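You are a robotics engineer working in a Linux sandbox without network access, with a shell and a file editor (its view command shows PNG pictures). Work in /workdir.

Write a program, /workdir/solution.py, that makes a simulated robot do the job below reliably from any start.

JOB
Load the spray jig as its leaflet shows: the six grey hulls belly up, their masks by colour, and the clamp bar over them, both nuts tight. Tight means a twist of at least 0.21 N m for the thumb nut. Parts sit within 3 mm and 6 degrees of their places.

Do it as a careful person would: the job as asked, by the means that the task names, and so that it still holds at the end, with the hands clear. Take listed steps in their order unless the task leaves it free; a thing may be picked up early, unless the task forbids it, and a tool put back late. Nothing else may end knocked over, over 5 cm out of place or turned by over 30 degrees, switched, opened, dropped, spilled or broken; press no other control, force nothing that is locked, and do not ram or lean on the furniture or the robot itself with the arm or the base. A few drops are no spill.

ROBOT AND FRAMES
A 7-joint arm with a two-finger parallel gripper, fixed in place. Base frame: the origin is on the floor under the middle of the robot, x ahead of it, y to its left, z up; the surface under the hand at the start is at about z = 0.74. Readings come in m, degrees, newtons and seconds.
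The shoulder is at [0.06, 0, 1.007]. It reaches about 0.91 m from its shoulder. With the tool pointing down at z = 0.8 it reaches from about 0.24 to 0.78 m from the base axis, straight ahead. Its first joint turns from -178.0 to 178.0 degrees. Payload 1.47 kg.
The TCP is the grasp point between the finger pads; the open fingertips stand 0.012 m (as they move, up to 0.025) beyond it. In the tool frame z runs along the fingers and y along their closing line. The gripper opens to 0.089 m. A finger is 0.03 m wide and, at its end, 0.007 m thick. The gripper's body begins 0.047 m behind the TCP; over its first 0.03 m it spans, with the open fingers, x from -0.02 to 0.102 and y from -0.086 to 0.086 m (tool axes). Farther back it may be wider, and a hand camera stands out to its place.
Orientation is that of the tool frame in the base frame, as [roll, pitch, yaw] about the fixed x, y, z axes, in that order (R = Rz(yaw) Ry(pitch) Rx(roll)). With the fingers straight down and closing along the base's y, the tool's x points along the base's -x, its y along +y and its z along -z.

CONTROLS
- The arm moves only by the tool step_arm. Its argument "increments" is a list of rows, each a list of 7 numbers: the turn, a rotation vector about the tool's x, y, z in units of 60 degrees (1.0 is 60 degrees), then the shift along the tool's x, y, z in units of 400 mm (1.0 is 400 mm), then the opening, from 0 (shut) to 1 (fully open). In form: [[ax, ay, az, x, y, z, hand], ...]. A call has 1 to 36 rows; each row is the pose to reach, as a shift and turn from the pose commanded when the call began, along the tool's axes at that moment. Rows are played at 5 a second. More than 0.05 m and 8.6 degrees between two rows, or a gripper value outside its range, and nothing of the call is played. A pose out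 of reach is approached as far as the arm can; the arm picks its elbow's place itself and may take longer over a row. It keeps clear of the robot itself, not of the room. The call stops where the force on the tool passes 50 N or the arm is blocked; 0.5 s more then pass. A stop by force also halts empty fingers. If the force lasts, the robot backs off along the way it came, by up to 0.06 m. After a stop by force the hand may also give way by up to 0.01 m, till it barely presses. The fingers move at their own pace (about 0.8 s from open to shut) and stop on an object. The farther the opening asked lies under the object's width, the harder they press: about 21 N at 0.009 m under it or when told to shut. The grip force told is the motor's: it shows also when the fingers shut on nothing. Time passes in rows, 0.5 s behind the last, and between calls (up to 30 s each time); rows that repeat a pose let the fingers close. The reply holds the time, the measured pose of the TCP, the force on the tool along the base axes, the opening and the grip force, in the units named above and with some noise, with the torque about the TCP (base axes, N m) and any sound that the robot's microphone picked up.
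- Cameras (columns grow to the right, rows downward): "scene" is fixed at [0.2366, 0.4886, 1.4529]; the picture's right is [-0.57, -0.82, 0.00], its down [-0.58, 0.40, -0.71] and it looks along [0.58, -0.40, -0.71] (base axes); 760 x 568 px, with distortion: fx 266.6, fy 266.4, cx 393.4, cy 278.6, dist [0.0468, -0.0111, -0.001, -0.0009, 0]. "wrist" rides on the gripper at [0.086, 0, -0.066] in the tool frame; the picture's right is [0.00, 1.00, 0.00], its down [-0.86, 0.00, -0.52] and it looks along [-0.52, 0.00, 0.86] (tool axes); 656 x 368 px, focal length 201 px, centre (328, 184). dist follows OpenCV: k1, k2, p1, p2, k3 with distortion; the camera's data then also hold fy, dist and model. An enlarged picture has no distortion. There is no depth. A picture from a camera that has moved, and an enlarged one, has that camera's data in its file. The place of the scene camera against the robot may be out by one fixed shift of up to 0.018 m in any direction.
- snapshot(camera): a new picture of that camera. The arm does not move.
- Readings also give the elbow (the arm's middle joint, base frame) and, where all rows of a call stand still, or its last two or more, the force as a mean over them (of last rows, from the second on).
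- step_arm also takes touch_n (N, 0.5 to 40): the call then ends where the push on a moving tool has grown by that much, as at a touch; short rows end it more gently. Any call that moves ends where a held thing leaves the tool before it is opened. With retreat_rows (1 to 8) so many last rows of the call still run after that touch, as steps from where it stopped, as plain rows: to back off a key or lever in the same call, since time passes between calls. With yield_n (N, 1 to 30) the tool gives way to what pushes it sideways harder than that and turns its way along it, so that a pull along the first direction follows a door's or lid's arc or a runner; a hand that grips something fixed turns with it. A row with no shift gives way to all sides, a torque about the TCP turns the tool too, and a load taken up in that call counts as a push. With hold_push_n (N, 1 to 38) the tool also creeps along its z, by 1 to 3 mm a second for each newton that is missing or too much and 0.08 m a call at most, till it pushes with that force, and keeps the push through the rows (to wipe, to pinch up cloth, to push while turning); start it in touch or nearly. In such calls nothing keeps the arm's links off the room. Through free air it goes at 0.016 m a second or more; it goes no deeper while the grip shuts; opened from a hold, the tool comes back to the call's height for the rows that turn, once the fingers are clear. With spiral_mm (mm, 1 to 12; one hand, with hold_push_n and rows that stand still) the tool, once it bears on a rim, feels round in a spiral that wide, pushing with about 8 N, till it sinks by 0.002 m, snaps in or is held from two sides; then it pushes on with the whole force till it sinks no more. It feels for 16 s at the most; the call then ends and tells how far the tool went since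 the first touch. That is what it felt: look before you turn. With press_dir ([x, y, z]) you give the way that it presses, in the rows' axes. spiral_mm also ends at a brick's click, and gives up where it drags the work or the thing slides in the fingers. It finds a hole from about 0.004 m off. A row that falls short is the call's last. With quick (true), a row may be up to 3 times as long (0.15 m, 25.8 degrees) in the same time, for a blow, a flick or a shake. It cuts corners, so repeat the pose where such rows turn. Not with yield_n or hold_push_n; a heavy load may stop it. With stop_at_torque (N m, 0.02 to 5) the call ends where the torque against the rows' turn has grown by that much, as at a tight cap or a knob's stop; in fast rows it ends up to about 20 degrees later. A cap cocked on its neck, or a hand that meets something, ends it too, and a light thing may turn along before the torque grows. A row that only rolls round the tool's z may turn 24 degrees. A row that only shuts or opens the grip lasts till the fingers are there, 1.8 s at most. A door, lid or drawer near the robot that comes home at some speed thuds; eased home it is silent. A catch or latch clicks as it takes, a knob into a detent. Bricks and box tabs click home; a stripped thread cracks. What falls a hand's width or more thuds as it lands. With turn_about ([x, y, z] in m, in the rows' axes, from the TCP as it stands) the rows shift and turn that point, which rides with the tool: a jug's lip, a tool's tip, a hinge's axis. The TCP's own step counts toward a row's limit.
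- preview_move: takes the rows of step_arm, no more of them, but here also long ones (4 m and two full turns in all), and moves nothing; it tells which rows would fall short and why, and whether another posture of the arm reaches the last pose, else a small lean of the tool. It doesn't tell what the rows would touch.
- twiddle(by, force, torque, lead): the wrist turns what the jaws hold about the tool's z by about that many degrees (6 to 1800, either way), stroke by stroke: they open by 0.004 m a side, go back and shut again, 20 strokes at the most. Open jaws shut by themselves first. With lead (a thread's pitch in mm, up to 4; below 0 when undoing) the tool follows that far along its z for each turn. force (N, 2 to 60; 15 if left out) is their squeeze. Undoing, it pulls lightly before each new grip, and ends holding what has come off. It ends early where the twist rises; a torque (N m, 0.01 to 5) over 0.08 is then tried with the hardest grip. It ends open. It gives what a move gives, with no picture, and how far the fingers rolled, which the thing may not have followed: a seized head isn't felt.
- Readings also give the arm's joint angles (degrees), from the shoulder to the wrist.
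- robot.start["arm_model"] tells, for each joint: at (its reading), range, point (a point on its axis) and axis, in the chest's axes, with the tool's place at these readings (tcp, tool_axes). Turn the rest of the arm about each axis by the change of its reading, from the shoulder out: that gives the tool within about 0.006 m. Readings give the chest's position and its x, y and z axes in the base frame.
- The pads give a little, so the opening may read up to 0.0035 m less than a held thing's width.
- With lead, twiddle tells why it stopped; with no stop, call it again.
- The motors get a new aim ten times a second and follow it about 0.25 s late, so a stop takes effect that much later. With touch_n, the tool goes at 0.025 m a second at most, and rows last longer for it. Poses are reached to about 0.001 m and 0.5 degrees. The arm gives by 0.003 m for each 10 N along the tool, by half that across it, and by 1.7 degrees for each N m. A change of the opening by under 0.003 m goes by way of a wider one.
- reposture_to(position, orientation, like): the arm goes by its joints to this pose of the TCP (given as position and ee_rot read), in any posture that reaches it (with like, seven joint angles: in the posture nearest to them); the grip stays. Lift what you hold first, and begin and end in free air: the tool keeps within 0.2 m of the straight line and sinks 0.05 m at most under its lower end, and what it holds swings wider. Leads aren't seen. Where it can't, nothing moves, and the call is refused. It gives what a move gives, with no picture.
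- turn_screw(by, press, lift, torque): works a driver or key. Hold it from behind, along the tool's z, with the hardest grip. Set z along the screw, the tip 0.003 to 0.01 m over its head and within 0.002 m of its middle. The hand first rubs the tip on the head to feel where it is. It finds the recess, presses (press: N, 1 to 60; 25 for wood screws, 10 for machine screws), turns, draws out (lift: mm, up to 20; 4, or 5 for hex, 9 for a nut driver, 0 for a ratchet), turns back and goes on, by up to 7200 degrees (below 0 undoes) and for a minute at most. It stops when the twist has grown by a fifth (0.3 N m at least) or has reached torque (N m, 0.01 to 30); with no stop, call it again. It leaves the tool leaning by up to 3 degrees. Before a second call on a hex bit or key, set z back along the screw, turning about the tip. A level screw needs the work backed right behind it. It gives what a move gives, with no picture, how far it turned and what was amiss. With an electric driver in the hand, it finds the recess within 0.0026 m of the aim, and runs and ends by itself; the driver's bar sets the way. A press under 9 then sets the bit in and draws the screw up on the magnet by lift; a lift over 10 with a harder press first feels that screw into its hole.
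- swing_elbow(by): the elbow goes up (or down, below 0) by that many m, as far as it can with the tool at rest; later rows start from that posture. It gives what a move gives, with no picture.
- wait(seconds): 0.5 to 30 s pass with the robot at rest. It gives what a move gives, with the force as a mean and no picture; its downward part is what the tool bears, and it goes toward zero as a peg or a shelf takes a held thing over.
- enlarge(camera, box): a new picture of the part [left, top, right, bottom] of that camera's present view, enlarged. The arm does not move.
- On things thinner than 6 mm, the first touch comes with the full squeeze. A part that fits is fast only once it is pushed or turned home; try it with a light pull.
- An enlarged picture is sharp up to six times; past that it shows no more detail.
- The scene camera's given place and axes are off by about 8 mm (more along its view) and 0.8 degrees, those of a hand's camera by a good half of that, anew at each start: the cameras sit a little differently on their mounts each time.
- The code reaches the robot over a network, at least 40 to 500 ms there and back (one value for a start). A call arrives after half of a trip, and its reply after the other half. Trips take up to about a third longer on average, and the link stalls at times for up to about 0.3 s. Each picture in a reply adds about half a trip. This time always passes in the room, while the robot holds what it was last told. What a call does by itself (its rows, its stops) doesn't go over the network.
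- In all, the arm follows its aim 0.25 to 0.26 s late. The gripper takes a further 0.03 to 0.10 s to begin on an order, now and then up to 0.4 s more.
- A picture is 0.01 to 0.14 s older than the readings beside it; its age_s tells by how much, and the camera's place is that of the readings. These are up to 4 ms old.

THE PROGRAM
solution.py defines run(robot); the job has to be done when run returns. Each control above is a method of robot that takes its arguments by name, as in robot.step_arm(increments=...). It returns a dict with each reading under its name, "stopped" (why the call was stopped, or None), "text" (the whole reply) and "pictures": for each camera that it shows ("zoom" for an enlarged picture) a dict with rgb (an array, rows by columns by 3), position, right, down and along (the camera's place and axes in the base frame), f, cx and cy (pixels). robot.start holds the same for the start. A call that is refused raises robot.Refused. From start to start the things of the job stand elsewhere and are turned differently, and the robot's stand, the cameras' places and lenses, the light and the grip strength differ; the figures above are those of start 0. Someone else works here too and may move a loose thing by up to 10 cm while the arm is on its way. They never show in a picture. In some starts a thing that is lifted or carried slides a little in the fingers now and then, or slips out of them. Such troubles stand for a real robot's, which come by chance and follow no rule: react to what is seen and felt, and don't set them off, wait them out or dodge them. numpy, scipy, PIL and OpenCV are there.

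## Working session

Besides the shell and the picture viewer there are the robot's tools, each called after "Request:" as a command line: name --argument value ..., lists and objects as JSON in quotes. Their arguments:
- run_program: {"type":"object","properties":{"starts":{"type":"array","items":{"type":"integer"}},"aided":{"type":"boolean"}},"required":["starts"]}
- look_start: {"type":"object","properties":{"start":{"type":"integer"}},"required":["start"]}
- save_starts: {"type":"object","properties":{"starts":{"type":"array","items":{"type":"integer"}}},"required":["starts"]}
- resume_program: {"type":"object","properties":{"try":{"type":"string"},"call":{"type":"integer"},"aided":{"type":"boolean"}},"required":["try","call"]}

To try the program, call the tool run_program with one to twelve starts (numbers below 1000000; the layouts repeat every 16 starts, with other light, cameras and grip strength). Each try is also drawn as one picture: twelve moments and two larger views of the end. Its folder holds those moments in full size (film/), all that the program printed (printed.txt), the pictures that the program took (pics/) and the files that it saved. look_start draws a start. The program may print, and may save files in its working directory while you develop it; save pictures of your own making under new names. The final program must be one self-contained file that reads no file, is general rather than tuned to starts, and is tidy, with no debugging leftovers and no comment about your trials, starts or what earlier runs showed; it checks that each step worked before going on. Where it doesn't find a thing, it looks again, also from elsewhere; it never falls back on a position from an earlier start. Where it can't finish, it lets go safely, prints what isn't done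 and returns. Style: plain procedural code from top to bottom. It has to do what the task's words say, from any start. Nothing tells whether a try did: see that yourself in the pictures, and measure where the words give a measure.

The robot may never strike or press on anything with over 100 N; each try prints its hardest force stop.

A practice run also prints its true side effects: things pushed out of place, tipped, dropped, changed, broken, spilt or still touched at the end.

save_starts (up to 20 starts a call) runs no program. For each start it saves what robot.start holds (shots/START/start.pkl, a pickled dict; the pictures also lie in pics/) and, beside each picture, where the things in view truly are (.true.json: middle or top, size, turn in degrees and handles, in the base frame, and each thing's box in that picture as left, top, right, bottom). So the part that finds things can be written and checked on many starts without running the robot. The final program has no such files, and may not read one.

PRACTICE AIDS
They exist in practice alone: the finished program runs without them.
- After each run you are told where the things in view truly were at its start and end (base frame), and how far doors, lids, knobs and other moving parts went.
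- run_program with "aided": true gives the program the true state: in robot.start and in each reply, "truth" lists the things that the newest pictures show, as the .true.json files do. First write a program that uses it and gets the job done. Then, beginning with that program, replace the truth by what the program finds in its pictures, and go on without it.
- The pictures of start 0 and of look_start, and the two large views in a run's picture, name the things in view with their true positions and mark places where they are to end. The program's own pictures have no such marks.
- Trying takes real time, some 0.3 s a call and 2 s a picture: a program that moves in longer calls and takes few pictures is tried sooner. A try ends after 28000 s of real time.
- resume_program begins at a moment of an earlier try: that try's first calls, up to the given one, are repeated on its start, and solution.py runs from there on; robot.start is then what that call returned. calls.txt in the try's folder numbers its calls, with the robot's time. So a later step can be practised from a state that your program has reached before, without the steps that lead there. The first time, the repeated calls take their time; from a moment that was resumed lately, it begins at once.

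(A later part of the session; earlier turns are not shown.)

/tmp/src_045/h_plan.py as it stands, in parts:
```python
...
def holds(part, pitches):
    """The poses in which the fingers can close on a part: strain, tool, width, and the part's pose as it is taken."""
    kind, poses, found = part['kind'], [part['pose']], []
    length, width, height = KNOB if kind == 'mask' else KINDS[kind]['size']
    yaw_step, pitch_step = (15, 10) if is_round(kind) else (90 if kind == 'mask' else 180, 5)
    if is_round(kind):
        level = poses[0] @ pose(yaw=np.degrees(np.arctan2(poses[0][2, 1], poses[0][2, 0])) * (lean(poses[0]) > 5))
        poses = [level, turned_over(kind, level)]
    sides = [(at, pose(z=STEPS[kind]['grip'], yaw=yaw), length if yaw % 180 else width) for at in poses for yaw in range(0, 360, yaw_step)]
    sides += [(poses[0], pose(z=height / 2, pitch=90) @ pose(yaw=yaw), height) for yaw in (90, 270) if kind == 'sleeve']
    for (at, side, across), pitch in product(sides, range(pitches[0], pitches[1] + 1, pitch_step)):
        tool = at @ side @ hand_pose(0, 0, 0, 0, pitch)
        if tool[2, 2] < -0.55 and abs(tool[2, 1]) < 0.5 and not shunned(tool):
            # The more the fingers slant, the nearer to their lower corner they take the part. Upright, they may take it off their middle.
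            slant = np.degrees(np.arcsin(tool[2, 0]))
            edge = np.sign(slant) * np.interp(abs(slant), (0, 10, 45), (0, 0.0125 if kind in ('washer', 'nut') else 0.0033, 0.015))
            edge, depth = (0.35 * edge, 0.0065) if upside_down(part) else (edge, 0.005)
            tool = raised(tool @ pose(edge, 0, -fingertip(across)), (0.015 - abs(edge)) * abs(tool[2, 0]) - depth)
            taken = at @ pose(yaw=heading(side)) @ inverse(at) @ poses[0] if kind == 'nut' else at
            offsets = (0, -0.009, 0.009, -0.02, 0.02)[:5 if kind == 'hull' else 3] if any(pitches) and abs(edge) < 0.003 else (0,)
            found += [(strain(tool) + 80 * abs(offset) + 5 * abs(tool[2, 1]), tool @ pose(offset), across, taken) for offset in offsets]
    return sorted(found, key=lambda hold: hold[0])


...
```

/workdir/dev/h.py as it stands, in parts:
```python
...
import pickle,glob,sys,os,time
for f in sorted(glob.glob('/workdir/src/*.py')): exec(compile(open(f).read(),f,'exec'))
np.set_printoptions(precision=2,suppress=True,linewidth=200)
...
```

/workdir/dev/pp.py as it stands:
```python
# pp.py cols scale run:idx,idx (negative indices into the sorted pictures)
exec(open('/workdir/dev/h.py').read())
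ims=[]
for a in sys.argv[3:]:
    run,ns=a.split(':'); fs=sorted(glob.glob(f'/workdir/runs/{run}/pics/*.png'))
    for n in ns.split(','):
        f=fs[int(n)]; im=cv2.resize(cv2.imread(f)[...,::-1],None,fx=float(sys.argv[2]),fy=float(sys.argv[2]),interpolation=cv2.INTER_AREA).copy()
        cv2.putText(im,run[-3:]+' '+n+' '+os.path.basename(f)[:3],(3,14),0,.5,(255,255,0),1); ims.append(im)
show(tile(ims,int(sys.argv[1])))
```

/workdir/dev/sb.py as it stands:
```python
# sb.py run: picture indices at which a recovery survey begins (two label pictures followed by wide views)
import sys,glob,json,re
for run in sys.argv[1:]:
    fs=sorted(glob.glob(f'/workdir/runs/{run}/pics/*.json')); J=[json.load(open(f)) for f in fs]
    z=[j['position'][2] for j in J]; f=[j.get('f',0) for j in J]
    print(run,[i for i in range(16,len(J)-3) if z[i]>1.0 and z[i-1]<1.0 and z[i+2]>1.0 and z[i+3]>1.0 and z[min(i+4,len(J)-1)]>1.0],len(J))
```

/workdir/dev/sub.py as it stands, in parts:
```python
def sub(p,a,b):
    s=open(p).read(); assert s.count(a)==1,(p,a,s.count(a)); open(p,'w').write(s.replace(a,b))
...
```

View /workdir/v.png

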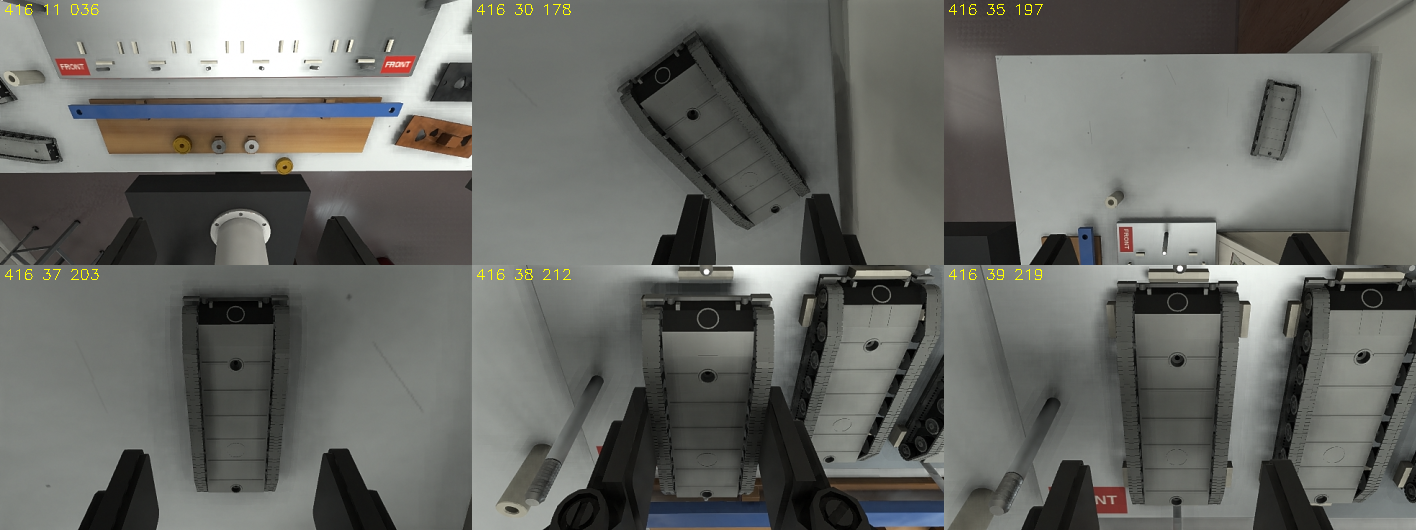

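```bash
cd /workdir; cat > /tmp/ed.py <<'E'
exec(open('/workdir/dev/sub.py').read())
S='/workdir/src/'
sub(S+'h_plan.py', '''Upright, they may take it off their middle.
''', '''Upright, they may take it off their middle.
            # A nut that is to be turned over is taken nearer to their middle, so that they can then slant the other way.
''')
E
python /tmp/ed.py; dev/build.sh; diff /tmp/solution_045.py solution.py; grep -n -i "trial\|\bstart [0-9]\|debug\|earlier run\|TODO" solution.py; grep -n "print(" solution.py; cp solution.py /tmp/solution_046.py
```

```text
1549 solution.py
1058a1059
>             # A nut that is to be turned over is taken nearer to their middle, so that they can then slant the other way.
1519:            print(f'Setback: {trouble}.')
1541:        print(f'Stopped: {trouble}.')
1544:        print('Not done: nothing has been loaded.')
1547:        print('Not done: ' + ', '.join(missing + ['a nut not tight'] * len(slack_nuts())) + '.')
1549:        print('The jig is loaded and both nuts are tight.')
```

Request:
run_program --starts '[424,425,426,427,428,429,430,431,432,433,434,435]'

```text
start 424: the program ran to its end; ended at 1843 s after 829 calls; force stops 0; side effects: none; picture: runs/046_start424/film.png
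truly, at the start (base frame, m): spray jig middle [0.423, -0.14, 0.775], turned -90.0 degrees; primed hull middle [0.266, 0.229, 0.749], turned -101.0 degrees; primed hull middle [0.343, 0.16, 0.749], turned -76.0 degrees; primed hull middle [0.418, 0.196, 0.749], turned -89.0 degrees; primed hull middle [0.489, 0.198, 0.749], turned -83.0 degrees; primed hull middle [0.555, 0.212, 0.749], turned -92.0 degrees; primed hull middle [0.622, 0.179, 0.749], turned -94.0 degrees; spray mask middle [0.415, -0.48, 0.754], turned -92.0 degrees; spray mask middle [0.263, -0.499, 0.754], turned -83.0 degrees; spray mask middle [0.342, -0.483, 0.754], turned -82.0 degrees; spray mask middle [0.56, -0.438, 0.754], turned -93.0 degrees; spray mask middle [0.639, -0.502, 0.754], turned -88.0 degrees; spray mask middle [0.489, -0.471, 0.754], turned -93.0 degrees; clamp bar middle [0.313, -0.14, 0.758], turned -90.0 degrees; spacer sleeve middle [0.265, 0.107, 0.758], turned -96.0 degrees; thick washer middle [0.259, -0.115, 0.755], turned 90.0 degrees
truly, at the end (base frame, m): spray jig middle [0.423, -0.141, 0.775], turned -90.0 degrees; primed hull middle [0.423, -0.044, 0.761], turned 0.0 degrees; primed hull middle [0.422, -0.173, 0.761], turned 0.0 degrees; primed hull middle [0.423, -0.301, 0.761], turned 0.0 degrees; primed hull middle [0.422, -0.236, 0.761], turned 0.0 degrees; primed hull middle [0.423, -0.109, 0.761], turned 0.0 degrees; primed hull middle [0.424, 0.02, 0.761], turned 0.0 degrees; spray mask middle [0.424, 0.02, 0.775], turned 0.0 degrees; spray mask middle [0.423, -0.173, 0.775], turned -1.0 degrees; spray mask middle [0.422, -0.301, 0.775], turned 0.0 degrees; spray mask middle [0.424, -0.045, 0.775], turned 0.0 degrees; spray mask middle [0.423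, -0.236, 0.775], turned 180.0 degrees; spray mask middle [0.423, -0.108, 0.775], turned 0.0 degrees; clamp bar middle [0.423, -0.14, 0.793], turned -91.0 degrees; spacer sleeve middle [0.421, -0.352, 0.77], turned 106.0 degrees; thumb nut middle [0.425, 0.071, 0.807], turned 130.0 degrees
Setback: something is in the way of the hand.
Setback: a move was cut short: stopped in row 7: the held thing left the tool; the commanded pose is now the measured one.
Setback: a move was cut short: stopped in row 3: the held thing left the tool; the commanded pose is now the measured one.
Setback: a move was cut short: stopped in row 12: the held thing left the tool; the commanded pose is now the measured one.
Setback: a move was cut short: stopped in row 19: the held thing left the tool; the commanded pose is now the measured one.
The jig is loaded and both nuts are tight.

start 425: the program ran to its end; ended at 1370 s after 673 calls; force stops 0; side effects: none; picture: runs/046_start425/film.png
truly, at the start (base frame, m): spray jig middle [0.363, 0.377, 0.775], turned -45.0 degrees; primed hull middle [-0.022, 0.52, 0.749], turned -37.0 degrees; primed hull middle [0.091, 0.534, 0.749], turned -55.0 degrees; primed hull middle [0.151, 0.583, 0.749], turned -43.0 degrees; primed hull middle [0.173, 0.66, 0.749], turned -43.0 degrees; primed hull middle [0.206, 0.729, 0.749], turned -47.0 degrees; primed hull middle [0.275, 0.757, 0.749], turned -49.0 degrees; spray mask middle [0.608, 0.121, 0.754], turned -46.0 degrees; spray mask middle [0.49, 0.019, 0.754], turned 130.0 degrees; spray mask middle [0.614, 0.017, 0.754], turned 137.0 degrees; spray mask middle [0.696, 0.242, 0.754], turned -41.0 degrees; spray mask middle [0.802, 0.238, 0.754], turned -41.0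 degrees; spray mask middle [0.639, 0.191, 0.754], turned -38.0 degrees; clamp bar middle [0.279, 0.296, 0.758], turned -44.0 degrees; spacer sleeve middle [0.071, 0.431, 0.758], turned -19.0 degrees; thick washer middle [0.223, 0.274, 0.755], turned 136.0 degrees
truly, at the end (base frame, m): spray jig middle [0.363, 0.377, 0.775], turned -45.0 degrees; primed hull middle [0.34, 0.399, 0.761], turned 45.0 degrees; primed hull middle [0.385, 0.355, 0.761], turned 45.0 degrees; primed hull middle [0.476, 0.264, 0.761], turned 45.0 degrees; primed hull middle [0.431, 0.309, 0.761], turned 45.0 degrees; primed hull middle [0.295, 0.445, 0.761], turned 45.0 degrees; primed hull middle [0.25, 0.49, 0.761], turned 45.0 degrees; spray mask middle [0.25, 0.491, 0.775], turned 45.0 degrees; spray mask middle [0.385, 0.355, 0.775], turned -135.0 degrees; spray mask middle [0.476, 0.264, 0.775], turned -135.0 degrees; spray mask middle [0.295, 0.445, 0.775], turned 45.0 degrees; spray mask middle [0.43, 0.309, 0.775], turned -135.0 degrees; spray mask middle [0.34, 0.4, 0.775], turned 45.0 degrees; clamp bar middle [0.363, 0.377, 0.793], turned -45.0 degrees; spacer sleeve middle [0.213, 0.527, 0.77], turned -33.0 degrees; spacer sleeve middle [0.512, 0.227, 0.77], turned -163.0 degrees
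Setback: a move was cut short: stopped in row 11: the held thing left the tool; the commanded pose is now the measured one.
The jig is loaded and both nuts are tight.

start 426: the program ran to its end; ended at 1494 s after 670 calls; force stops 0; side effects: none; picture: runs/046_start426/film.png
truly, at the start (base frame, m): spray jig middle [0.363, 0.377, 0.775], turned -45.0 degrees; primed hull middle [0.027, 0.451, 0.749], turned 124.0 degrees; primed hull middle [0.033, 0.566, 0.749], turned -30.0 degrees; primed hull middle [0.133, 0.584, 0.749], turned -28.0 degrees; primed hull middle [0.194, 0.64, 0.749], turned -47.0 degrees; primed hull middle [0.219, 0.707, 0.749], turned -46.0 degrees; primed hull middle [0.296, 0.745, 0.749], turned -32.0 degrees; spray mask middle [0.598, 0.131, 0.754], turned -47.0 degrees; spray mask middle [0.477, 0.02, 0.754], turned -46.0 degrees; spray mask middle [0.525, 0.082, 0.754], turned -47.0 degrees; spray mask middle [0.69, 0.239, 0.754], turned -48.0 degrees; spray mask middle [0.739, 0.299, 0.754], turned -46.0 degrees; spray mask middle [0.655, 0.179, 0.754], turned -47.0 degrees; clamp bar middle [0.278, 0.315, 0.758], turned -46.0 degrees; spacer sleeve middle [0.068, 0.484, 0.758], turned -58.0 degrees; thick washer middle [0.222, 0.295, 0.755], turned 134.0 degrees
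truly, at the end (base frame, m): spray jig middle [0.362, 0.376, 0.775], turned -45.0 degrees; primed hull middle [0.339, 0.399, 0.761], turned 45.0 degrees; primed hull middle [0.384, 0.354, 0.761], turned 45.0 degrees; primed hull middle [0.475, 0.264, 0.761], turned 45.0 degrees; primed hull middle [0.43, 0.308, 0.761], turned 45.0 degrees; primed hull middle [0.295, 0.445, 0.761], turned 45.0 degrees; primed hull middle [0.25, 0.49, 0.761], turned 45.0 degrees; spray mask middle [0.25, 0.49, 0.775], turned 45.0 degrees; spray mask middle [0.385, 0.354, 0.775], turned 45.0 degrees; spray mask middle [0.475, 0.263, 0.775], turned 45.0 degrees; spray mask middle [0.295, 0.444, 0.775], turned 45.0 degrees; spray mask middle [0.43, 0.308, 0.775], turned 45.0 degrees; spray mask middle [0.34, 0.399, 0.775], turned 45.0 degrees; clamp bar middle [0.362, 0.377, 0.793], turned -45.0 degrees; spacer sleeve middle [0.212, 0.527, 0.77], turned -58.0 degrees; spacer sleeve middle [0.512, 0.226, 0.77], turned 65.0 degrees
The jig is loaded and both nuts are tight.

start 427: the program ran to its end; ended at 1675 s after 765 calls; force stops 0; side effects: none; picture: runs/046_start427/film.png
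truly, at the start (base frame, m): spray jig middle [0.423, -0.09, 0.775], turned -90.0 degrees; primed hull middle [0.252, 0.272, 0.749], turned 58.0 degrees; primed hull middle [0.332, 0.259, 0.749], turned -90.0 degrees; primed hull middle [0.402, 0.289, 0.749], turned -87.0 degrees; primed hull middle [0.468, 0.257, 0.749], turned -92.0 degrees; primed hull middle [0.56, 0.229, 0.749], turned -93.0 degrees; primed hull middle [0.64, 0.217, 0.749], turned -94.0 degrees; spray mask middle [0.417, -0.413, 0.754], turned -90.0 degrees; spray mask middle [0.271, -0.461, 0.754], turned -82.0 degrees; spray mask middle [0.345, -0.43, 0.754], turned -88.0 degrees; spray mask middle [0.528, -0.358, 0.754], turned 176.0 degrees; spray mask middle [0.625, -0.47, 0.754], turned -98.0 degrees; spray mask middle [0.546, -0.469, 0.754], turned 84.0 degrees; clamp bar middle [0.319, -0.117, 0.758], turned -90.0 degrees; spacer sleeve middle [0.428, 0.178, 0.758], turned 149.0 degrees; thick washer middle [0.265, -0.092, 0.755], turned 90.0 degrees
truly, at the end (base frame, m): spray jig middle [0.423, -0.09, 0.775], turned -90.0 degrees; primed hull middle [0.424, 0.006, 0.761], turned 0.0 degrees; primed hull middle [0.423, -0.122, 0.761], turned 0.0 degrees; primed hull middle [0.424, -0.25, 0.761], turned 0.0 degrees; primed hull middle [0.423, -0.186, 0.761], turned 0.0 degrees; primed hull middle [0.422, -0.057, 0.761], turned 0.0 degrees; primed hull middle [0.424, 0.07, 0.761], turned 0.0 degrees; spray mask middle [0.423, 0.07, 0.775], turned 0.0 degrees; spray mask middle [0.423, -0.122, 0.775], turned 0.0 degrees; spray mask middle [0.423, -0.058, 0.775], turned 0.0 degrees; spray mask middle [0.423, 0.006, 0.775], turned 0.0 degrees; spray mask middle [0.423, -0.186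, 0.775], turned 0.0 degrees; spray mask middle [0.423, -0.25, 0.775], turned 0.0 degrees; clamp bar middle [0.422, -0.09, 0.793], turned -90.0 degrees; spacer sleeve middle [0.422, -0.302, 0.77], turned 111.0 degrees; thumb nut middle [0.422, -0.302, 0.807], turned -70.0 degrees
Setback: a move was cut short: stopped in row 2: the held thing left the tool; the commanded pose is now the measured one.
Setback: a move was cut short: stopped in row 17: the held thing left the tool; the commanded pose is now the measured one.
The jig is loaded and both nuts are tight.

start 428: the program ran to its end; ended at 1498 s after 647 calls; force stops 0; side effects: none; picture: runs/046_start428/film.png
truly, at the start (base frame, m): spray jig middle [0.363, 0.377, 0.775], turned -45.0 degrees; primed hull middle [0.068, 0.487, 0.749], turned 54.0 degrees; primed hull middle [0.011, 0.56, 0.749], turned 74.0 degrees; primed hull middle [0.133, 0.588, 0.749], turned -36.0 degrees; primed hull middle [0.155, 0.676, 0.749], turned -50.0 degrees; primed hull middle [0.236, 0.687, 0.749], turned -40.0 degrees; primed hull middle [0.276, 0.759, 0.749], turned -52.0 degrees; spray mask middle [0.614, 0.122, 0.754], turned -48.0 degrees; spray mask middle [0.499, 0.032, 0.754], turned -44.0 degrees; spray mask middle [0.55, 0.086, 0.754], turned -41.0 degrees; spray mask middle [0.719, 0.222, 0.754], turned -50.0 degrees; spray mask middle [0.763, 0.289, 0.754], turned -45.0 degrees; spray mask middle [0.647, 0.18, 0.754], turned -45.0 degrees; clamp bar middle [0.285, 0.299, 0.758], turned -45.0 degrees; spacer sleeve middle [0.14, 0.313, 0.758], turned -41.0 degrees; thick washer middle [0.229, 0.279, 0.755], turned 135.0 degrees
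truly, at the end (base frame, m): spray jig middle [0.362, 0.377, 0.775], turned -45.0 degrees; primed hull middle [0.34, 0.399, 0.761], turned 45.0 degrees; primed hull middle [0.384, 0.354, 0.761], turned 45.0 degrees; primed hull middle [0.475, 0.263, 0.761], turned 45.0 degrees; primed hull middle [0.431, 0.309, 0.761], turned 45.0 degrees; primed hull middle [0.295, 0.445, 0.761], turned 45.0 degrees; primed hull middle [0.249, 0.49, 0.761], turned 45.0 degrees; spray mask middle [0.249, 0.49, 0.775], turned 45.0 degrees; spray mask middle [0.385, 0.354, 0.775], turned 45.0 degrees; spray mask middle [0.475, 0.264, 0.775], turned 45.0 degrees; spray mask middle [0.295, 0.445, 0.775], turned 45.0 degrees; spray mask middle [0.43, 0.309, 0.775], turned 45.0 degrees; spray mask middle [0.34, 0.4, 0.775], turned 45.0 degrees; clamp bar middle [0.362, 0.376, 0.793], turned -45.0 degrees; spacer sleeve middle [0.213, 0.527, 0.77], turned -42.0 degrees; spacer sleeve middle [0.512, 0.226, 0.77], turned -60.0 degrees
The jig is loaded and both nuts are tight.

start 429: the program ran to its end; ended at 1835 s after 658 calls; force stops 0; side effects: none; picture: runs/046_start429/film.png
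truly, at the start (base frame, m): spray jig middle [0.423, -0.04, 0.775], turned -90.0 degrees; primed hull middle [0.254, 0.318, 0.749], turned -115.0 degrees; primed hull middle [0.341, 0.336, 0.749], turned -94.0 degrees; primed hull middle [0.42, 0.33, 0.749], turned -83.0 degrees; primed hull middle [0.491, 0.318, 0.749], turned -83.0 degrees; primed hull middle [0.56, 0.282, 0.749], turned -93.0 degrees; primed hull middle [0.635, 0.348, 0.749], turned 72.0 degrees; spray mask middle [0.405, -0.444, 0.754], turned -82.0 degrees; spray mask middle [0.236, -0.361, 0.754], turned 90.0 degrees; spray mask middle [0.313, -0.373, 0.754], turned 103.0 degrees; spray mask middle [0.561, -0.379, 0.754], turned -90.0 degrees; spray mask middle [0.634, -0.337, 0.754], turned 96.0 degrees; spray mask middle [0.495, -0.356, 0.754], turned -94.0 degrees; clamp bar middle [0.312, -0.035, 0.758], turned -88.0 degrees; spacer sleeve middle [0.265, 0.153, 0.764], turned -167.0 degrees; thick washer middle [0.257, -0.012, 0.755], turned 92.0 degrees
truly, at the end (base frame, m): spray jig middle [0.423, -0.04, 0.775], turned -90.0 degrees; primed hull middle [0.423, 0.056, 0.761], turned 0.0 degrees; primed hull middle [0.423, -0.072, 0.761], turned 0.0 degrees; primed hull middle [0.422, -0.2, 0.761], turned 0.0 degrees; primed hull middle [0.423, -0.136, 0.761], turned 0.0 degrees; primed hull middle [0.423, -0.008, 0.761], turned 0.0 degrees; primed hull middle [0.422, 0.12, 0.761], turned 0.0 degrees; spray mask middle [0.423, 0.12, 0.775], turned 0.0 degrees; spray mask middle [0.423, -0.072, 0.775], turned 180.0 degrees; spray mask middle [0.422, -0.2, 0.775], turned 180.0 degrees; spray mask middle [0.423, 0.056, 0.775], turned 0.0 degrees; spray mask middle [0.423, -0.136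, 0.775], turned 180.0 degrees; spray mask middle [0.423, -0.008, 0.775], turned 0.0 degrees; clamp bar middle [0.422, -0.04, 0.793], turned -90.0 degrees; spacer sleeve middle [0.423, 0.171, 0.77], turned -167.0 degrees; spacer sleeve middle [0.421, -0.252, 0.77], turned -46.0 degrees
Setback: a hull is not where it was thought to be.
The jig is loaded and both nuts are tight.

start 430: the program ran to its end; ended at 1388 s after 622 calls; force stops 0; side effects: none; picture: runs/046_start430/film.png
truly, at the start (base frame, m): spray jig middle [0.469, 0.271, 0.775], turned -45.0 degrees; primed hull middle [0.131, 0.409, 0.749], turned -49.0 degrees; primed hull middle [0.19, 0.445, 0.749], turned -44.0 degrees; primed hull middle [0.24, 0.496, 0.749], turned -40.0 degrees; primed hull middle [0.29, 0.54, 0.749], turned -37.0 degrees; primed hull middle [0.338, 0.585, 0.749], turned -45.0 degrees; primed hull middle [0.378, 0.66, 0.749], turned -31.0 degrees; spray mask middle [0.703, 0.023, 0.754], turned -48.0 degrees; spray mask middle [0.608, -0.106, 0.754], turned -39.0 degrees; spray mask middle [0.635, -0.017, 0.754], turned -52.0 degrees; spray mask middle [0.803, 0.124, 0.754], turned -46.0 degrees; spray mask middle [0.853, 0.176, 0.754], turned 136.0 degrees; spray mask middle [0.74, 0.086, 0.754], turned -44.0 degrees; clamp bar middle [0.391, 0.193, 0.758], turned -45.0 degrees; spacer sleeve middle [0.108, 0.341, 0.758], turned -52.0 degrees; thick washer middle [0.335, 0.173, 0.755], turned 135.0 degrees
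truly, at the end (base frame, m): spray jig middle [0.469, 0.271, 0.775], turned -45.0 degrees; primed hull middle [0.401, 0.339, 0.761], turned 45.0 degrees; primed hull middle [0.492, 0.248, 0.761], turned 45.0 degrees; primed hull middle [0.582, 0.158, 0.761], turned 45.0 degrees; primed hull middle [0.536, 0.203, 0.761], turned 45.0 degrees; primed hull middle [0.445, 0.292, 0.761], turned 45.0 degrees; primed hull middle [0.354, 0.383, 0.761], turned 45.0 degrees; spray mask middle [0.355, 0.383, 0.775], turned 45.0 degrees; spray mask middle [0.491, 0.248, 0.775], turned 45.0 degrees; spray mask middle [0.582, 0.157, 0.775], turned 45.0 degrees; spray mask middle [0.401, 0.339, 0.775], turned -135.0 degrees; spray mask middle [0.537, 0.203, 0.775], turned 45.0 degrees; spray mask middle [0.446, 0.293, 0.775], turned 45.0 degrees; clamp bar middle [0.468, 0.271, 0.793], turned -45.0 degrees; spacer sleeve middle [0.318, 0.421, 0.77], turned -82.0 degrees; spacer sleeve middle [0.618, 0.12, 0.77], turned -121.0 degrees
Setback: a hull is not where it was thought to be.
The jig is loaded and both nuts are tight.

start 431: the program ran to its end; ended at 1598 s after 628 calls; force stops 0; side effects: none; picture: runs/046_start431/film.png
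truly, at the start (base frame, m): spray jig middle [0.473, -0.09, 0.775], turned -90.0 degrees; primed hull middle [0.31, 0.301, 0.749], turned -72.0 degrees; primed hull middle [0.392, 0.227, 0.749], turned -93.0 degrees; primed hull middle [0.461, 0.245, 0.749], turned -88.0 degrees; primed hull middle [0.528, 0.289, 0.749], turned -90.0 degrees; primed hull middle [0.607, 0.197, 0.749], turned -99.0 degrees; primed hull middle [0.68, 0.235, 0.749], turned -88.0 degrees; spray mask middle [0.461, -0.432, 0.754], turned -91.0 degrees; spray mask middle [0.325, -0.43, 0.754], turned -89.0 degrees; spray mask middle [0.395, -0.43, 0.754], turned -88.0 degrees; spray mask middle [0.605, -0.43, 0.754], turned -91.0 degrees; spray mask middle [0.684, -0.421, 0.754], turned -76.0 degrees; spray mask middle [0.531, -0.416, 0.754], turned -86.0 degrees; clamp bar middle [0.36, -0.113, 0.758], turned -93.0 degrees; spacer sleeve middle [0.309, 0.181, 0.758], turned 52.0 degrees; thick washer middle [0.307, -0.085, 0.755], turned 87.0 degrees
truly, at the end (base frame, m): spray jig middle [0.472, -0.09, 0.775], turned -90.0 degrees; primed hull middle [0.473, -0.058, 0.761], turned 0.0 degrees; primed hull middle [0.472, -0.122, 0.761], turned 0.0 degrees; primed hull middle [0.473, -0.25, 0.761], turned 0.0 degrees; primed hull middle [0.474, -0.186, 0.761], turned 0.0 degrees; primed hull middle [0.473, 0.006, 0.761], turned 0.0 degrees; primed hull middle [0.474, 0.07, 0.761], turned 0.0 degrees; spray mask middle [0.473, 0.07, 0.775], turned 0.0 degrees; spray mask middle [0.473, -0.122, 0.775], turned 0.0 degrees; spray mask middle [0.472, -0.25, 0.775], turned 0.0 degrees; spray mask middle [0.473, 0.006, 0.775], turned 0.0 degrees; spray mask middle [0.472, -0.186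, 0.775], turned 0.0 degrees; spray mask middle [0.473, -0.058, 0.775], turned 0.0 degrees; clamp bar middle [0.473, -0.09, 0.793], turned -90.0 degrees; spacer sleeve middle [0.473, 0.122, 0.77], turned 67.0 degrees; thumb nut middle [0.473, 0.122, 0.807], turned 134.0 degrees
The jig is loaded and both nuts are tight.

start 432: the program ran to its end; ended at 1481 s after 679 calls; force stops 0; side effects: none; picture: runs/046_start432/film.png
truly, at the start (base frame, m): spray jig middle [0.423, 0.01, 0.775], turned -90.0 degrees; primed hull middle [0.257, 0.346, 0.749], turned -100.0 degrees; primed hull middle [0.335, 0.372, 0.749], turned -77.0 degrees; primed hull middle [0.416, 0.393, 0.749], turned -94.0 degrees; primed hull middle [0.495, 0.38, 0.749], turned -92.0 degrees; primed hull middle [0.555, 0.345, 0.749], turned -91.0 degrees; primed hull middle [0.632, 0.369, 0.749], turned 113.0 degrees; spray mask middle [0.42, -0.334, 0.754], turned -92.0 degrees; spray mask middle [0.269, -0.306, 0.754], turned -101.0 degrees; spray mask middle [0.344, -0.325, 0.754], turned -91.0 degrees; spray mask middle [0.55, -0.355, 0.754], turned -89.0 degrees; spray mask middle [0.635, -0.321, 0.754], turned -85.0 degrees; spray mask middle [0.485, -0.33, 0.754], turned -90.0 degrees; clamp bar middle [0.313, 0.01, 0.758], turned -90.0 degrees; spacer sleeve middle [0.355, 0.274, 0.758], turned 92.0 degrees; thick washer middle [0.259, 0.035, 0.755], turned 90.0 degrees
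truly, at the end (base frame, m): spray jig middle [0.422, 0.01, 0.775], turned -90.0 degrees; primed hull middle [0.423, 0.106, 0.761], turned 0.0 degrees; primed hull middle [0.423, -0.022, 0.761], turned 0.0 degrees; primed hull middle [0.423, -0.15, 0.761], turned 0.0 degrees; primed hull middle [0.422, -0.086, 0.761], turned 0.0 degrees; primed hull middle [0.423, 0.042, 0.761], turned 0.0 degrees; primed hull middle [0.422, 0.17, 0.761], turned 0.0 degrees; spray mask middle [0.423, 0.17, 0.775], turned 0.0 degrees; spray mask middle [0.422, -0.022, 0.775], turned 0.0 degrees; spray mask middle [0.423, -0.149, 0.775], turned 0.0 degrees; spray mask middle [0.422, 0.106, 0.775], turned 0.0 degrees; spray mask middle [0.423, -0.086, 0.775], turned 0.0 degrees; spray mask middle [0.422, 0.042, 0.775], turned 0.0 degrees; clamp bar middle [0.422, 0.011, 0.793], turned -90.0 degrees; spacer sleeve middle [0.422, 0.222, 0.77], turned 62.0 degrees; spacer sleeve middle [0.422, -0.202, 0.77], turned -82.0 degrees
The jig is loaded and both nuts are tight.

start 433: the program ran to its end; ended at 1046 s after 471 calls; force stops 0; side effects: none; picture: runs/046_start433/film.png
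truly, at the start (base frame, m): spray jig middle [0.473, 0.01, 0.775], turned -90.0 degrees; primed hull middle [0.31, 0.326, 0.749], turned -99.0 degrees; primed hull middle [0.386, 0.341, 0.749], turned -105.0 degrees; primed hull middle [0.465, 0.328, 0.749], turned -91.0 degrees; primed hull middle [0.535, 0.329, 0.749], turned -79.0 degrees; primed hull middle [0.607, 0.361, 0.749], turned -84.0 degrees; primed hull middle [0.685, 0.346, 0.749], turned 92.0 degrees; spray mask middle [0.46, -0.325, 0.754], turned 91.0 degrees; spray mask middle [0.299, -0.279, 0.754], turned -91.0 degrees; spray mask middle [0.369, -0.327, 0.754], turned -85.0 degrees; spray mask middle [0.603, -0.304, 0.754], turned -94.0 degrees; spray mask middle [0.674, -0.337, 0.754], turned -90.0 degrees; spray mask middle [0.524, -0.334, 0.754], turned -89.0 degrees; clamp bar middle [0.367, 0.009, 0.758], turned -89.0 degrees; spacer sleeve middle [0.266, -0.025, 0.758], turned -41.0 degrees; thick washer middle [0.313, 0.033, 0.755], turned 91.0 degrees
truly, at the end (base frame, m): spray jig middle [0.473, 0.01, 0.775], turned -90.0 degrees; primed hull middle [0.473, 0.106, 0.761], turned 0.0 degrees; primed hull middle [0.474, -0.022, 0.761], turned 0.0 degrees; primed hull middle [0.474, -0.15, 0.761], turned 0.0 degrees; primed hull middle [0.474, -0.086, 0.761], turned 0.0 degrees; primed hull middle [0.474, 0.042, 0.761], turned 0.0 degrees; primed hull middle [0.473, 0.171, 0.761], turned 0.0 degrees; spray mask middle [0.472, 0.171, 0.775], turned -180.0 degrees; spray mask middle [0.473, -0.022, 0.775], turned 0.0 degrees; spray mask middle [0.473, -0.15, 0.775], turned 0.0 degrees; spray mask middle [0.473, 0.106, 0.775], turned 0.0 degrees; spray mask middle [0.473, -0.086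, 0.775], turned 0.0 degrees; spray mask middle [0.472, 0.043, 0.775], turned 0.0 degrees; clamp bar middle [0.367, 0.009, 0.758], turned -89.0 degrees; spacer sleeve middle [0.474, -0.201, 0.77], turned -86.0 degrees; thick washer middle [0.313, 0.033, 0.755], turned 91.0 degrees
Setback: a hull is not where it was thought to be.
Setback: a move was cut short: stopped in row 7: the held thing left the tool; the commanded pose is now the measured one.
Setback: a sleeve is not where it was thought to be.
Setback: a sleeve is not where it was thought to be.
Setback: a sleeve is not where it was thought to be.
Setback: a sleeve is not where it was thought to be.
Setback: a sleeve is not where it was thought to be.
Setback: a sleeve is not where it was thought to be.
Setback: a sleeve is not where it was thought to be.
Setback: a sleeve is not where it was thought to be.
Not done: 1 x sleeve not in place, 1 x bar not in place, 2 x washer not in place, 2 x nut not in place.

start 434: the program ran to its end; ended at 1520 s after 717 calls; force stops 0; side effects: none; picture: runs/046_start434/film.png
truly, at the start (base frame, m): spray jig middle [0.398, 0.342, 0.775], turned -45.0 degrees; primed hull middle [0.04, 0.471, 0.749], turned 158.0 degrees; primed hull middle [0.09, 0.535, 0.749], turned -40.0 degrees; primed hull middle [0.174, 0.547, 0.749], turned -36.0 degrees; primed hull middle [0.248, 0.616, 0.749], turned -31.0 degrees; primed hull middle [0.304, 0.678, 0.749], turned 137.0 degrees; primed hull middle [0.314, 0.762, 0.749], turned 135.0 degrees; spray mask middle [0.628, 0.101, 0.754], turned -50.0 degrees; spray mask middle [0.532, -0.007, 0.754], turned -51.0 degrees; spray mask middle [0.583, 0.046, 0.754], turned -43.0 degrees; spray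 mask middle [0.714, 0.215, 0.754], turned -43.0 degrees; spray mask middle [0.756, 0.273, 0.754], turned 130.0 degrees; spray mask middle [0.682, 0.145, 0.754], turned -45.0 degrees; clamp bar middle [0.32, 0.264, 0.758], turned -45.0 degrees; spacer sleeve middle [0.083, 0.366, 0.758], turned -66.0 degrees; thick washer middle [0.264, 0.243, 0.755], turned 135.0 degrees
truly, at the end (base frame, m): spray jig middle [0.398, 0.341, 0.775], turned -45.0 degrees; primed hull middle [0.376, 0.364, 0.761], turned 45.0 degrees; primed hull middle [0.466, 0.274, 0.761], turned 45.0 degrees; primed hull middle [0.512, 0.228, 0.761], turned 45.0 degrees; primed hull middle [0.42, 0.319, 0.761], turned 45.0 degrees; primed hull middle [0.33, 0.409, 0.761], turned 45.0 degrees; primed hull middle [0.285, 0.455, 0.761], turned 45.0 degrees; spray mask middle [0.285, 0.454, 0.775], turned 45.0 degrees; spray mask middle [0.42, 0.319, 0.775], turned 45.0 degrees; spray mask middle [0.511, 0.229, 0.775], turned 45.0 degrees; spray mask middle [0.33, 0.41, 0.775], turned 45.0 degrees; spray mask middle [0.466, 0.274, 0.775], turned -135.0 degrees; spray mask middle [0.376, 0.364, 0.775], turned 45.0 degrees; clamp bar middle [0.398, 0.342, 0.793], turned -45.0 degrees; spacer sleeve middle [0.248, 0.492, 0.77], turned -96.0 degrees; thumb nut middle [0.248, 0.491, 0.807], turned -126.0 degrees
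Setback: a move was cut short: stopped in row 12: the held thing left the tool; the commanded pose is now the measured one.
Setback: a move was cut short: stopped in row 19: the held thing left the tool; the commanded pose is now the measured one.
The jig is loaded and both nuts are tight.

start 435: the program ran to its end; ended at 1432 s after 664 calls; force stops 0; side effects: none; picture: runs/046_start435/film.png
truly, at the start (base frame, m): spray jig middle [0.433, 0.306, 0.775], turned -45.0 degrees; primed hull middle [0.112, 0.401, 0.749], turned -35.0 degrees; primed hull middle [0.162, 0.478, 0.749], turned -48.0 degrees; primed hull middle [0.166, 0.561, 0.749], turned -48.0 degrees; primed hull middle [0.268, 0.571, 0.749], turned -43.0 degrees; primed hull middle [0.29, 0.636, 0.749], turned -46.0 degrees; primed hull middle [0.365, 0.676, 0.749], turned 169.0 degrees; spray mask middle [0.671, 0.05, 0.754], turned -41.0 degrees; spray mask middle [0.527, -0.042, 0.754], turned -54.0 degrees; spray mask middle [0.598, 0.008, 0.754], turned 139.0 degrees; spray mask middle [0.767, 0.159, 0.754], turned -46.0 degrees; spray mask middle [0.83, 0.197, 0.754], turned -39.0 degrees; spray mask middle [0.731, 0.094, 0.754], turned -42.0 degrees; clamp bar middle [0.356, 0.228, 0.758], turned -45.0 degrees; spacer sleeve middle [0.057, 0.478, 0.758], turned -134.0 degrees; thick washer middle [0.3, 0.208, 0.755], turned 135.0 degrees
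truly, at the end (base frame, m): spray jig middle [0.433, 0.306, 0.775], turned -45.0 degrees; primed hull middle [0.365, 0.373, 0.761], turned 45.0 degrees; primed hull middle [0.501, 0.238, 0.761], turned 45.0 degrees; primed hull middle [0.546, 0.193, 0.761], turned 45.0 degrees; primed hull middle [0.456, 0.284, 0.761], turned 45.0 degrees; primed hull middle [0.412, 0.329, 0.761], turned 45.0 degrees; primed hull middle [0.321, 0.419, 0.761], turned 45.0 degrees; spray mask middle [0.32, 0.419, 0.775], turned 45.0 degrees; spray mask middle [0.456, 0.284, 0.775], turned 45.0 degrees; spray mask middle [0.546, 0.193, 0.775], turned -135.0 degrees; spray mask middle [0.366, 0.374, 0.775], turned 45.0 degrees; spray mask middle [0.501, 0.238, 0.775], turned -135.0 degrees; spray mask middle [0.411, 0.329, 0.775], turned 45.0 degrees; clamp bar middle [0.432, 0.306, 0.793], turned -45.0 degrees; spacer sleeve middle [0.284, 0.456, 0.77], turned -179.0 degrees; spacer sleeve middle [0.583, 0.155, 0.77], turned -11.0 degrees
Setback: a mask is not where it was thought to be.
The jig is loaded and both nuts are tight.
```

```bash
cd /workdir; python dev/sb.py 046_start433 046_start424
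```

```text
046_start433 [17, 51, 73, 83, 90, 97, 104, 111, 118] 125
046_start424 [19, 51, 70, 77, 135] 165
```

```bash
cd /workdir; python dev/pp.py 3 0.76 046_start433:72,75,76,77,78,79,80,81,82,89,96,103
```

```text
(no output)
```

View /workdir/v.png

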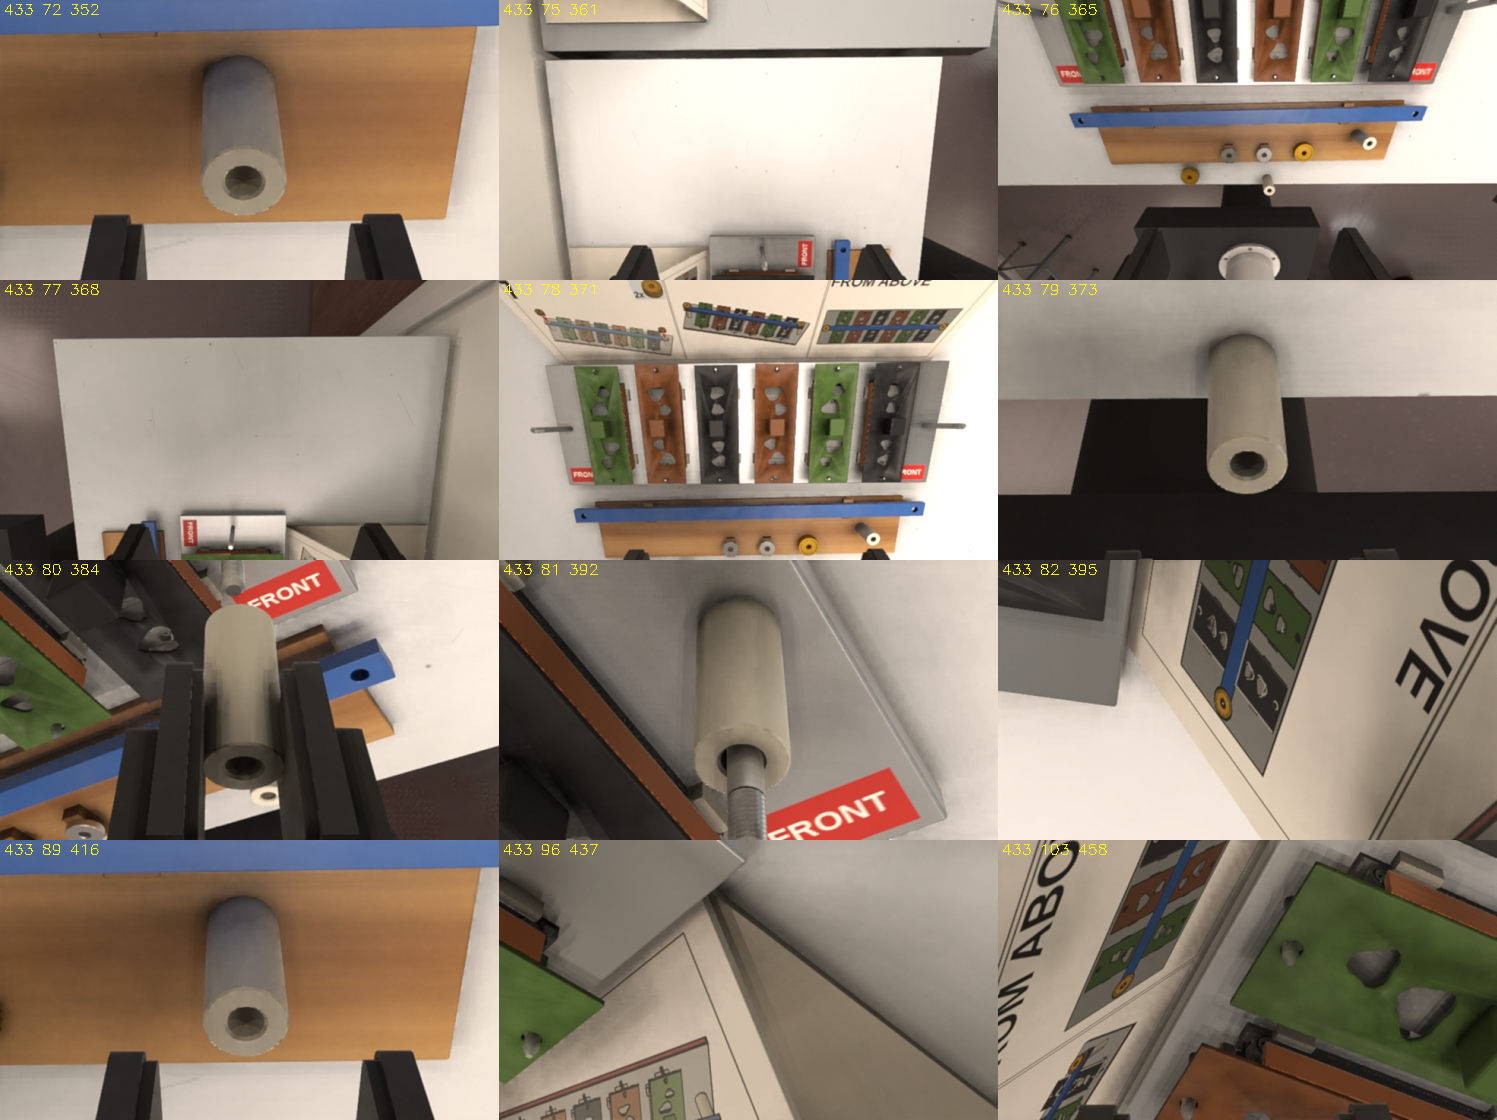

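```bash
cd /workdir; cat dev/h.py | head -50; cat runs/046_start433/pics/352_zoom.json; echo; cat runs/046_start433/pics/365_zoom.json
```

```text
# offline harness
import pickle,glob,sys,os,time
for f in sorted(glob.glob('/workdir/src/*.py')): exec(compile(open(f).read(),f,'exec'))
np.set_printoptions(precision=2,suppress=True,linewidth=200)
def reset(run,jig=None):
    state.clear(); state.update(from_base=np.eye(4),mount=CAMERA_MOUNT,offsets=[],white=np.float32([180,180,180]),focal=201.3,opening=FULL_OPENING,setbacks=[])
    for f in sorted(glob.glob(f'/workdir/runs/{run}/*.pkl'))[:40]:
        d=pickle.load(open(f,'rb'))
        if 'reading' in d: note(d['reading']); develop(d)
        if d.get('jig'): jig=d['jig']
        elif d.get('truth'): jig=([t for t in d['truth'] if t['name']=='spray jig'] or [jig])[0]
    state['run']=run
    return pose(*jig['centre'][:2],0,jig['yaw']) if isinstance(jig,dict) else jig
def V(name):
    d=pickle.load(open(f'/workdir/runs/{state["run"]}/{name}.pkl','rb')); note(d['reading']); v=develop(d); state['offsets'].pop(); v['truth']=d.get('truth'); return v
def show(im,name='/workdir/v.png'):
    if im.dtype!=np.uint8: im=np.clip(im*190,0,255).astype(np.uint8)
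    cv2.imwrite(name,np.ascontiguousarray(im[...,::-1]))
def tile(ims,cols):
    h=max(i.shape[0] for i in ims); w=max(i.shape[1] for i in ims); out=[]
    for i in ims:
        if i.dtype!=np.uint8: i=np.clip(i*190,0,255).astype(np.uint8)
        o=np.zeros((h,w,3),np.uint8); o[:i.shape[0],:i.shape[1]]=i; out.append(o)
    while len(out)%cols: out.append(np.zeros_like(out[0]))
    return np.vstack([np.hstack(out[i:i+cols]) for i in range(0,len(out),cols)])
def draw(view,items,scale=1,text=None):
    im=np.clip(view['image']*190,0,255).astype(np.uint8); im=cv2.resize(im,None,fx=scale,fy=scale,interpolation=cv2.INTER_CUBIC)
    for shape,P in items:
        at=inverse(camera_of(view))@P; pts=apply(at,shape[:,0])
        k=showing(shape,inverse(at)[:3,3]); s=in_sight(view,pts)
        for p,ss in zip(project(view,pts[k]),s[k]):
            q=(p+.5)*scale-.5
            if np.abs(q).max()<5000: cv2.circle(im,tuple(np.round(q*16).astype(int)),10,(255,0,255) if ss else (0,120,255),-1,cv2.LINE_AA,4)
    if text: cv2.putText(im,text,(3,12),0,.45,(255,255,0),1)
    return im
RUNS=[f'011_start{s}' for s in (100,101,102,103,106,107,108,109,110,111)]
def calibrated(r):
    J=reset(r); state['from_base']=inverse(J); state['jig']=np.eye(4)
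    balance(V('scan15'))
    S=[]
    for n,side in zip('012345',(-1,1,-1,-1,1,1)): S+=sight_label(V('c'+n),side)
    sup=fit_labels(S,1)
    return J,S,sup
def start1(run='009_start1'):
    J=reset(run,pose(0.473,0.01,0,-90)); state['from_base']=inverse(J); state['jig']=np.eye(4)
    m=CAMERA_MOUNT.copy(); m[:3,:3]=Rotation.from_rotvec([0.2368,0.2165,-0.5523],degrees=True).as_matrix()@m[:3,:3]; m[:3,3]+=np.array([1.86,0.008,-1.119])/1000
    state['mount']=m; return J
NAMES={'primed hull':'hull','spray mask':'mask','spacer sleeve':'sleeve','clamp bar':'bar','thick washer':'washer','thumb nut':'nut'}
def truths(J,views):
    out={}
{"position": [0.4263, -0.1433, 0.9011], "right": [0.0021, -1.0, 0.0001], "down": [-0.8558, -0.0017, 0.5172], "along": [-0.5172, -0.0012, -0.8558], "f": 1043.3, "cx": 281.4, "cy": 145.1, "age_s": 0.034}
{"position": [0.4327, 0.0118, 1.0337], "right": [0.0013, -1.0, -0.0012], "down": [-0.8563, -0.0018, 0.5165], "along": [-0.5165, 0.0003, -0.8563], "f": 278.0, "cx": 319.0, "cy": 242.0, "age_s": 0.049}
```

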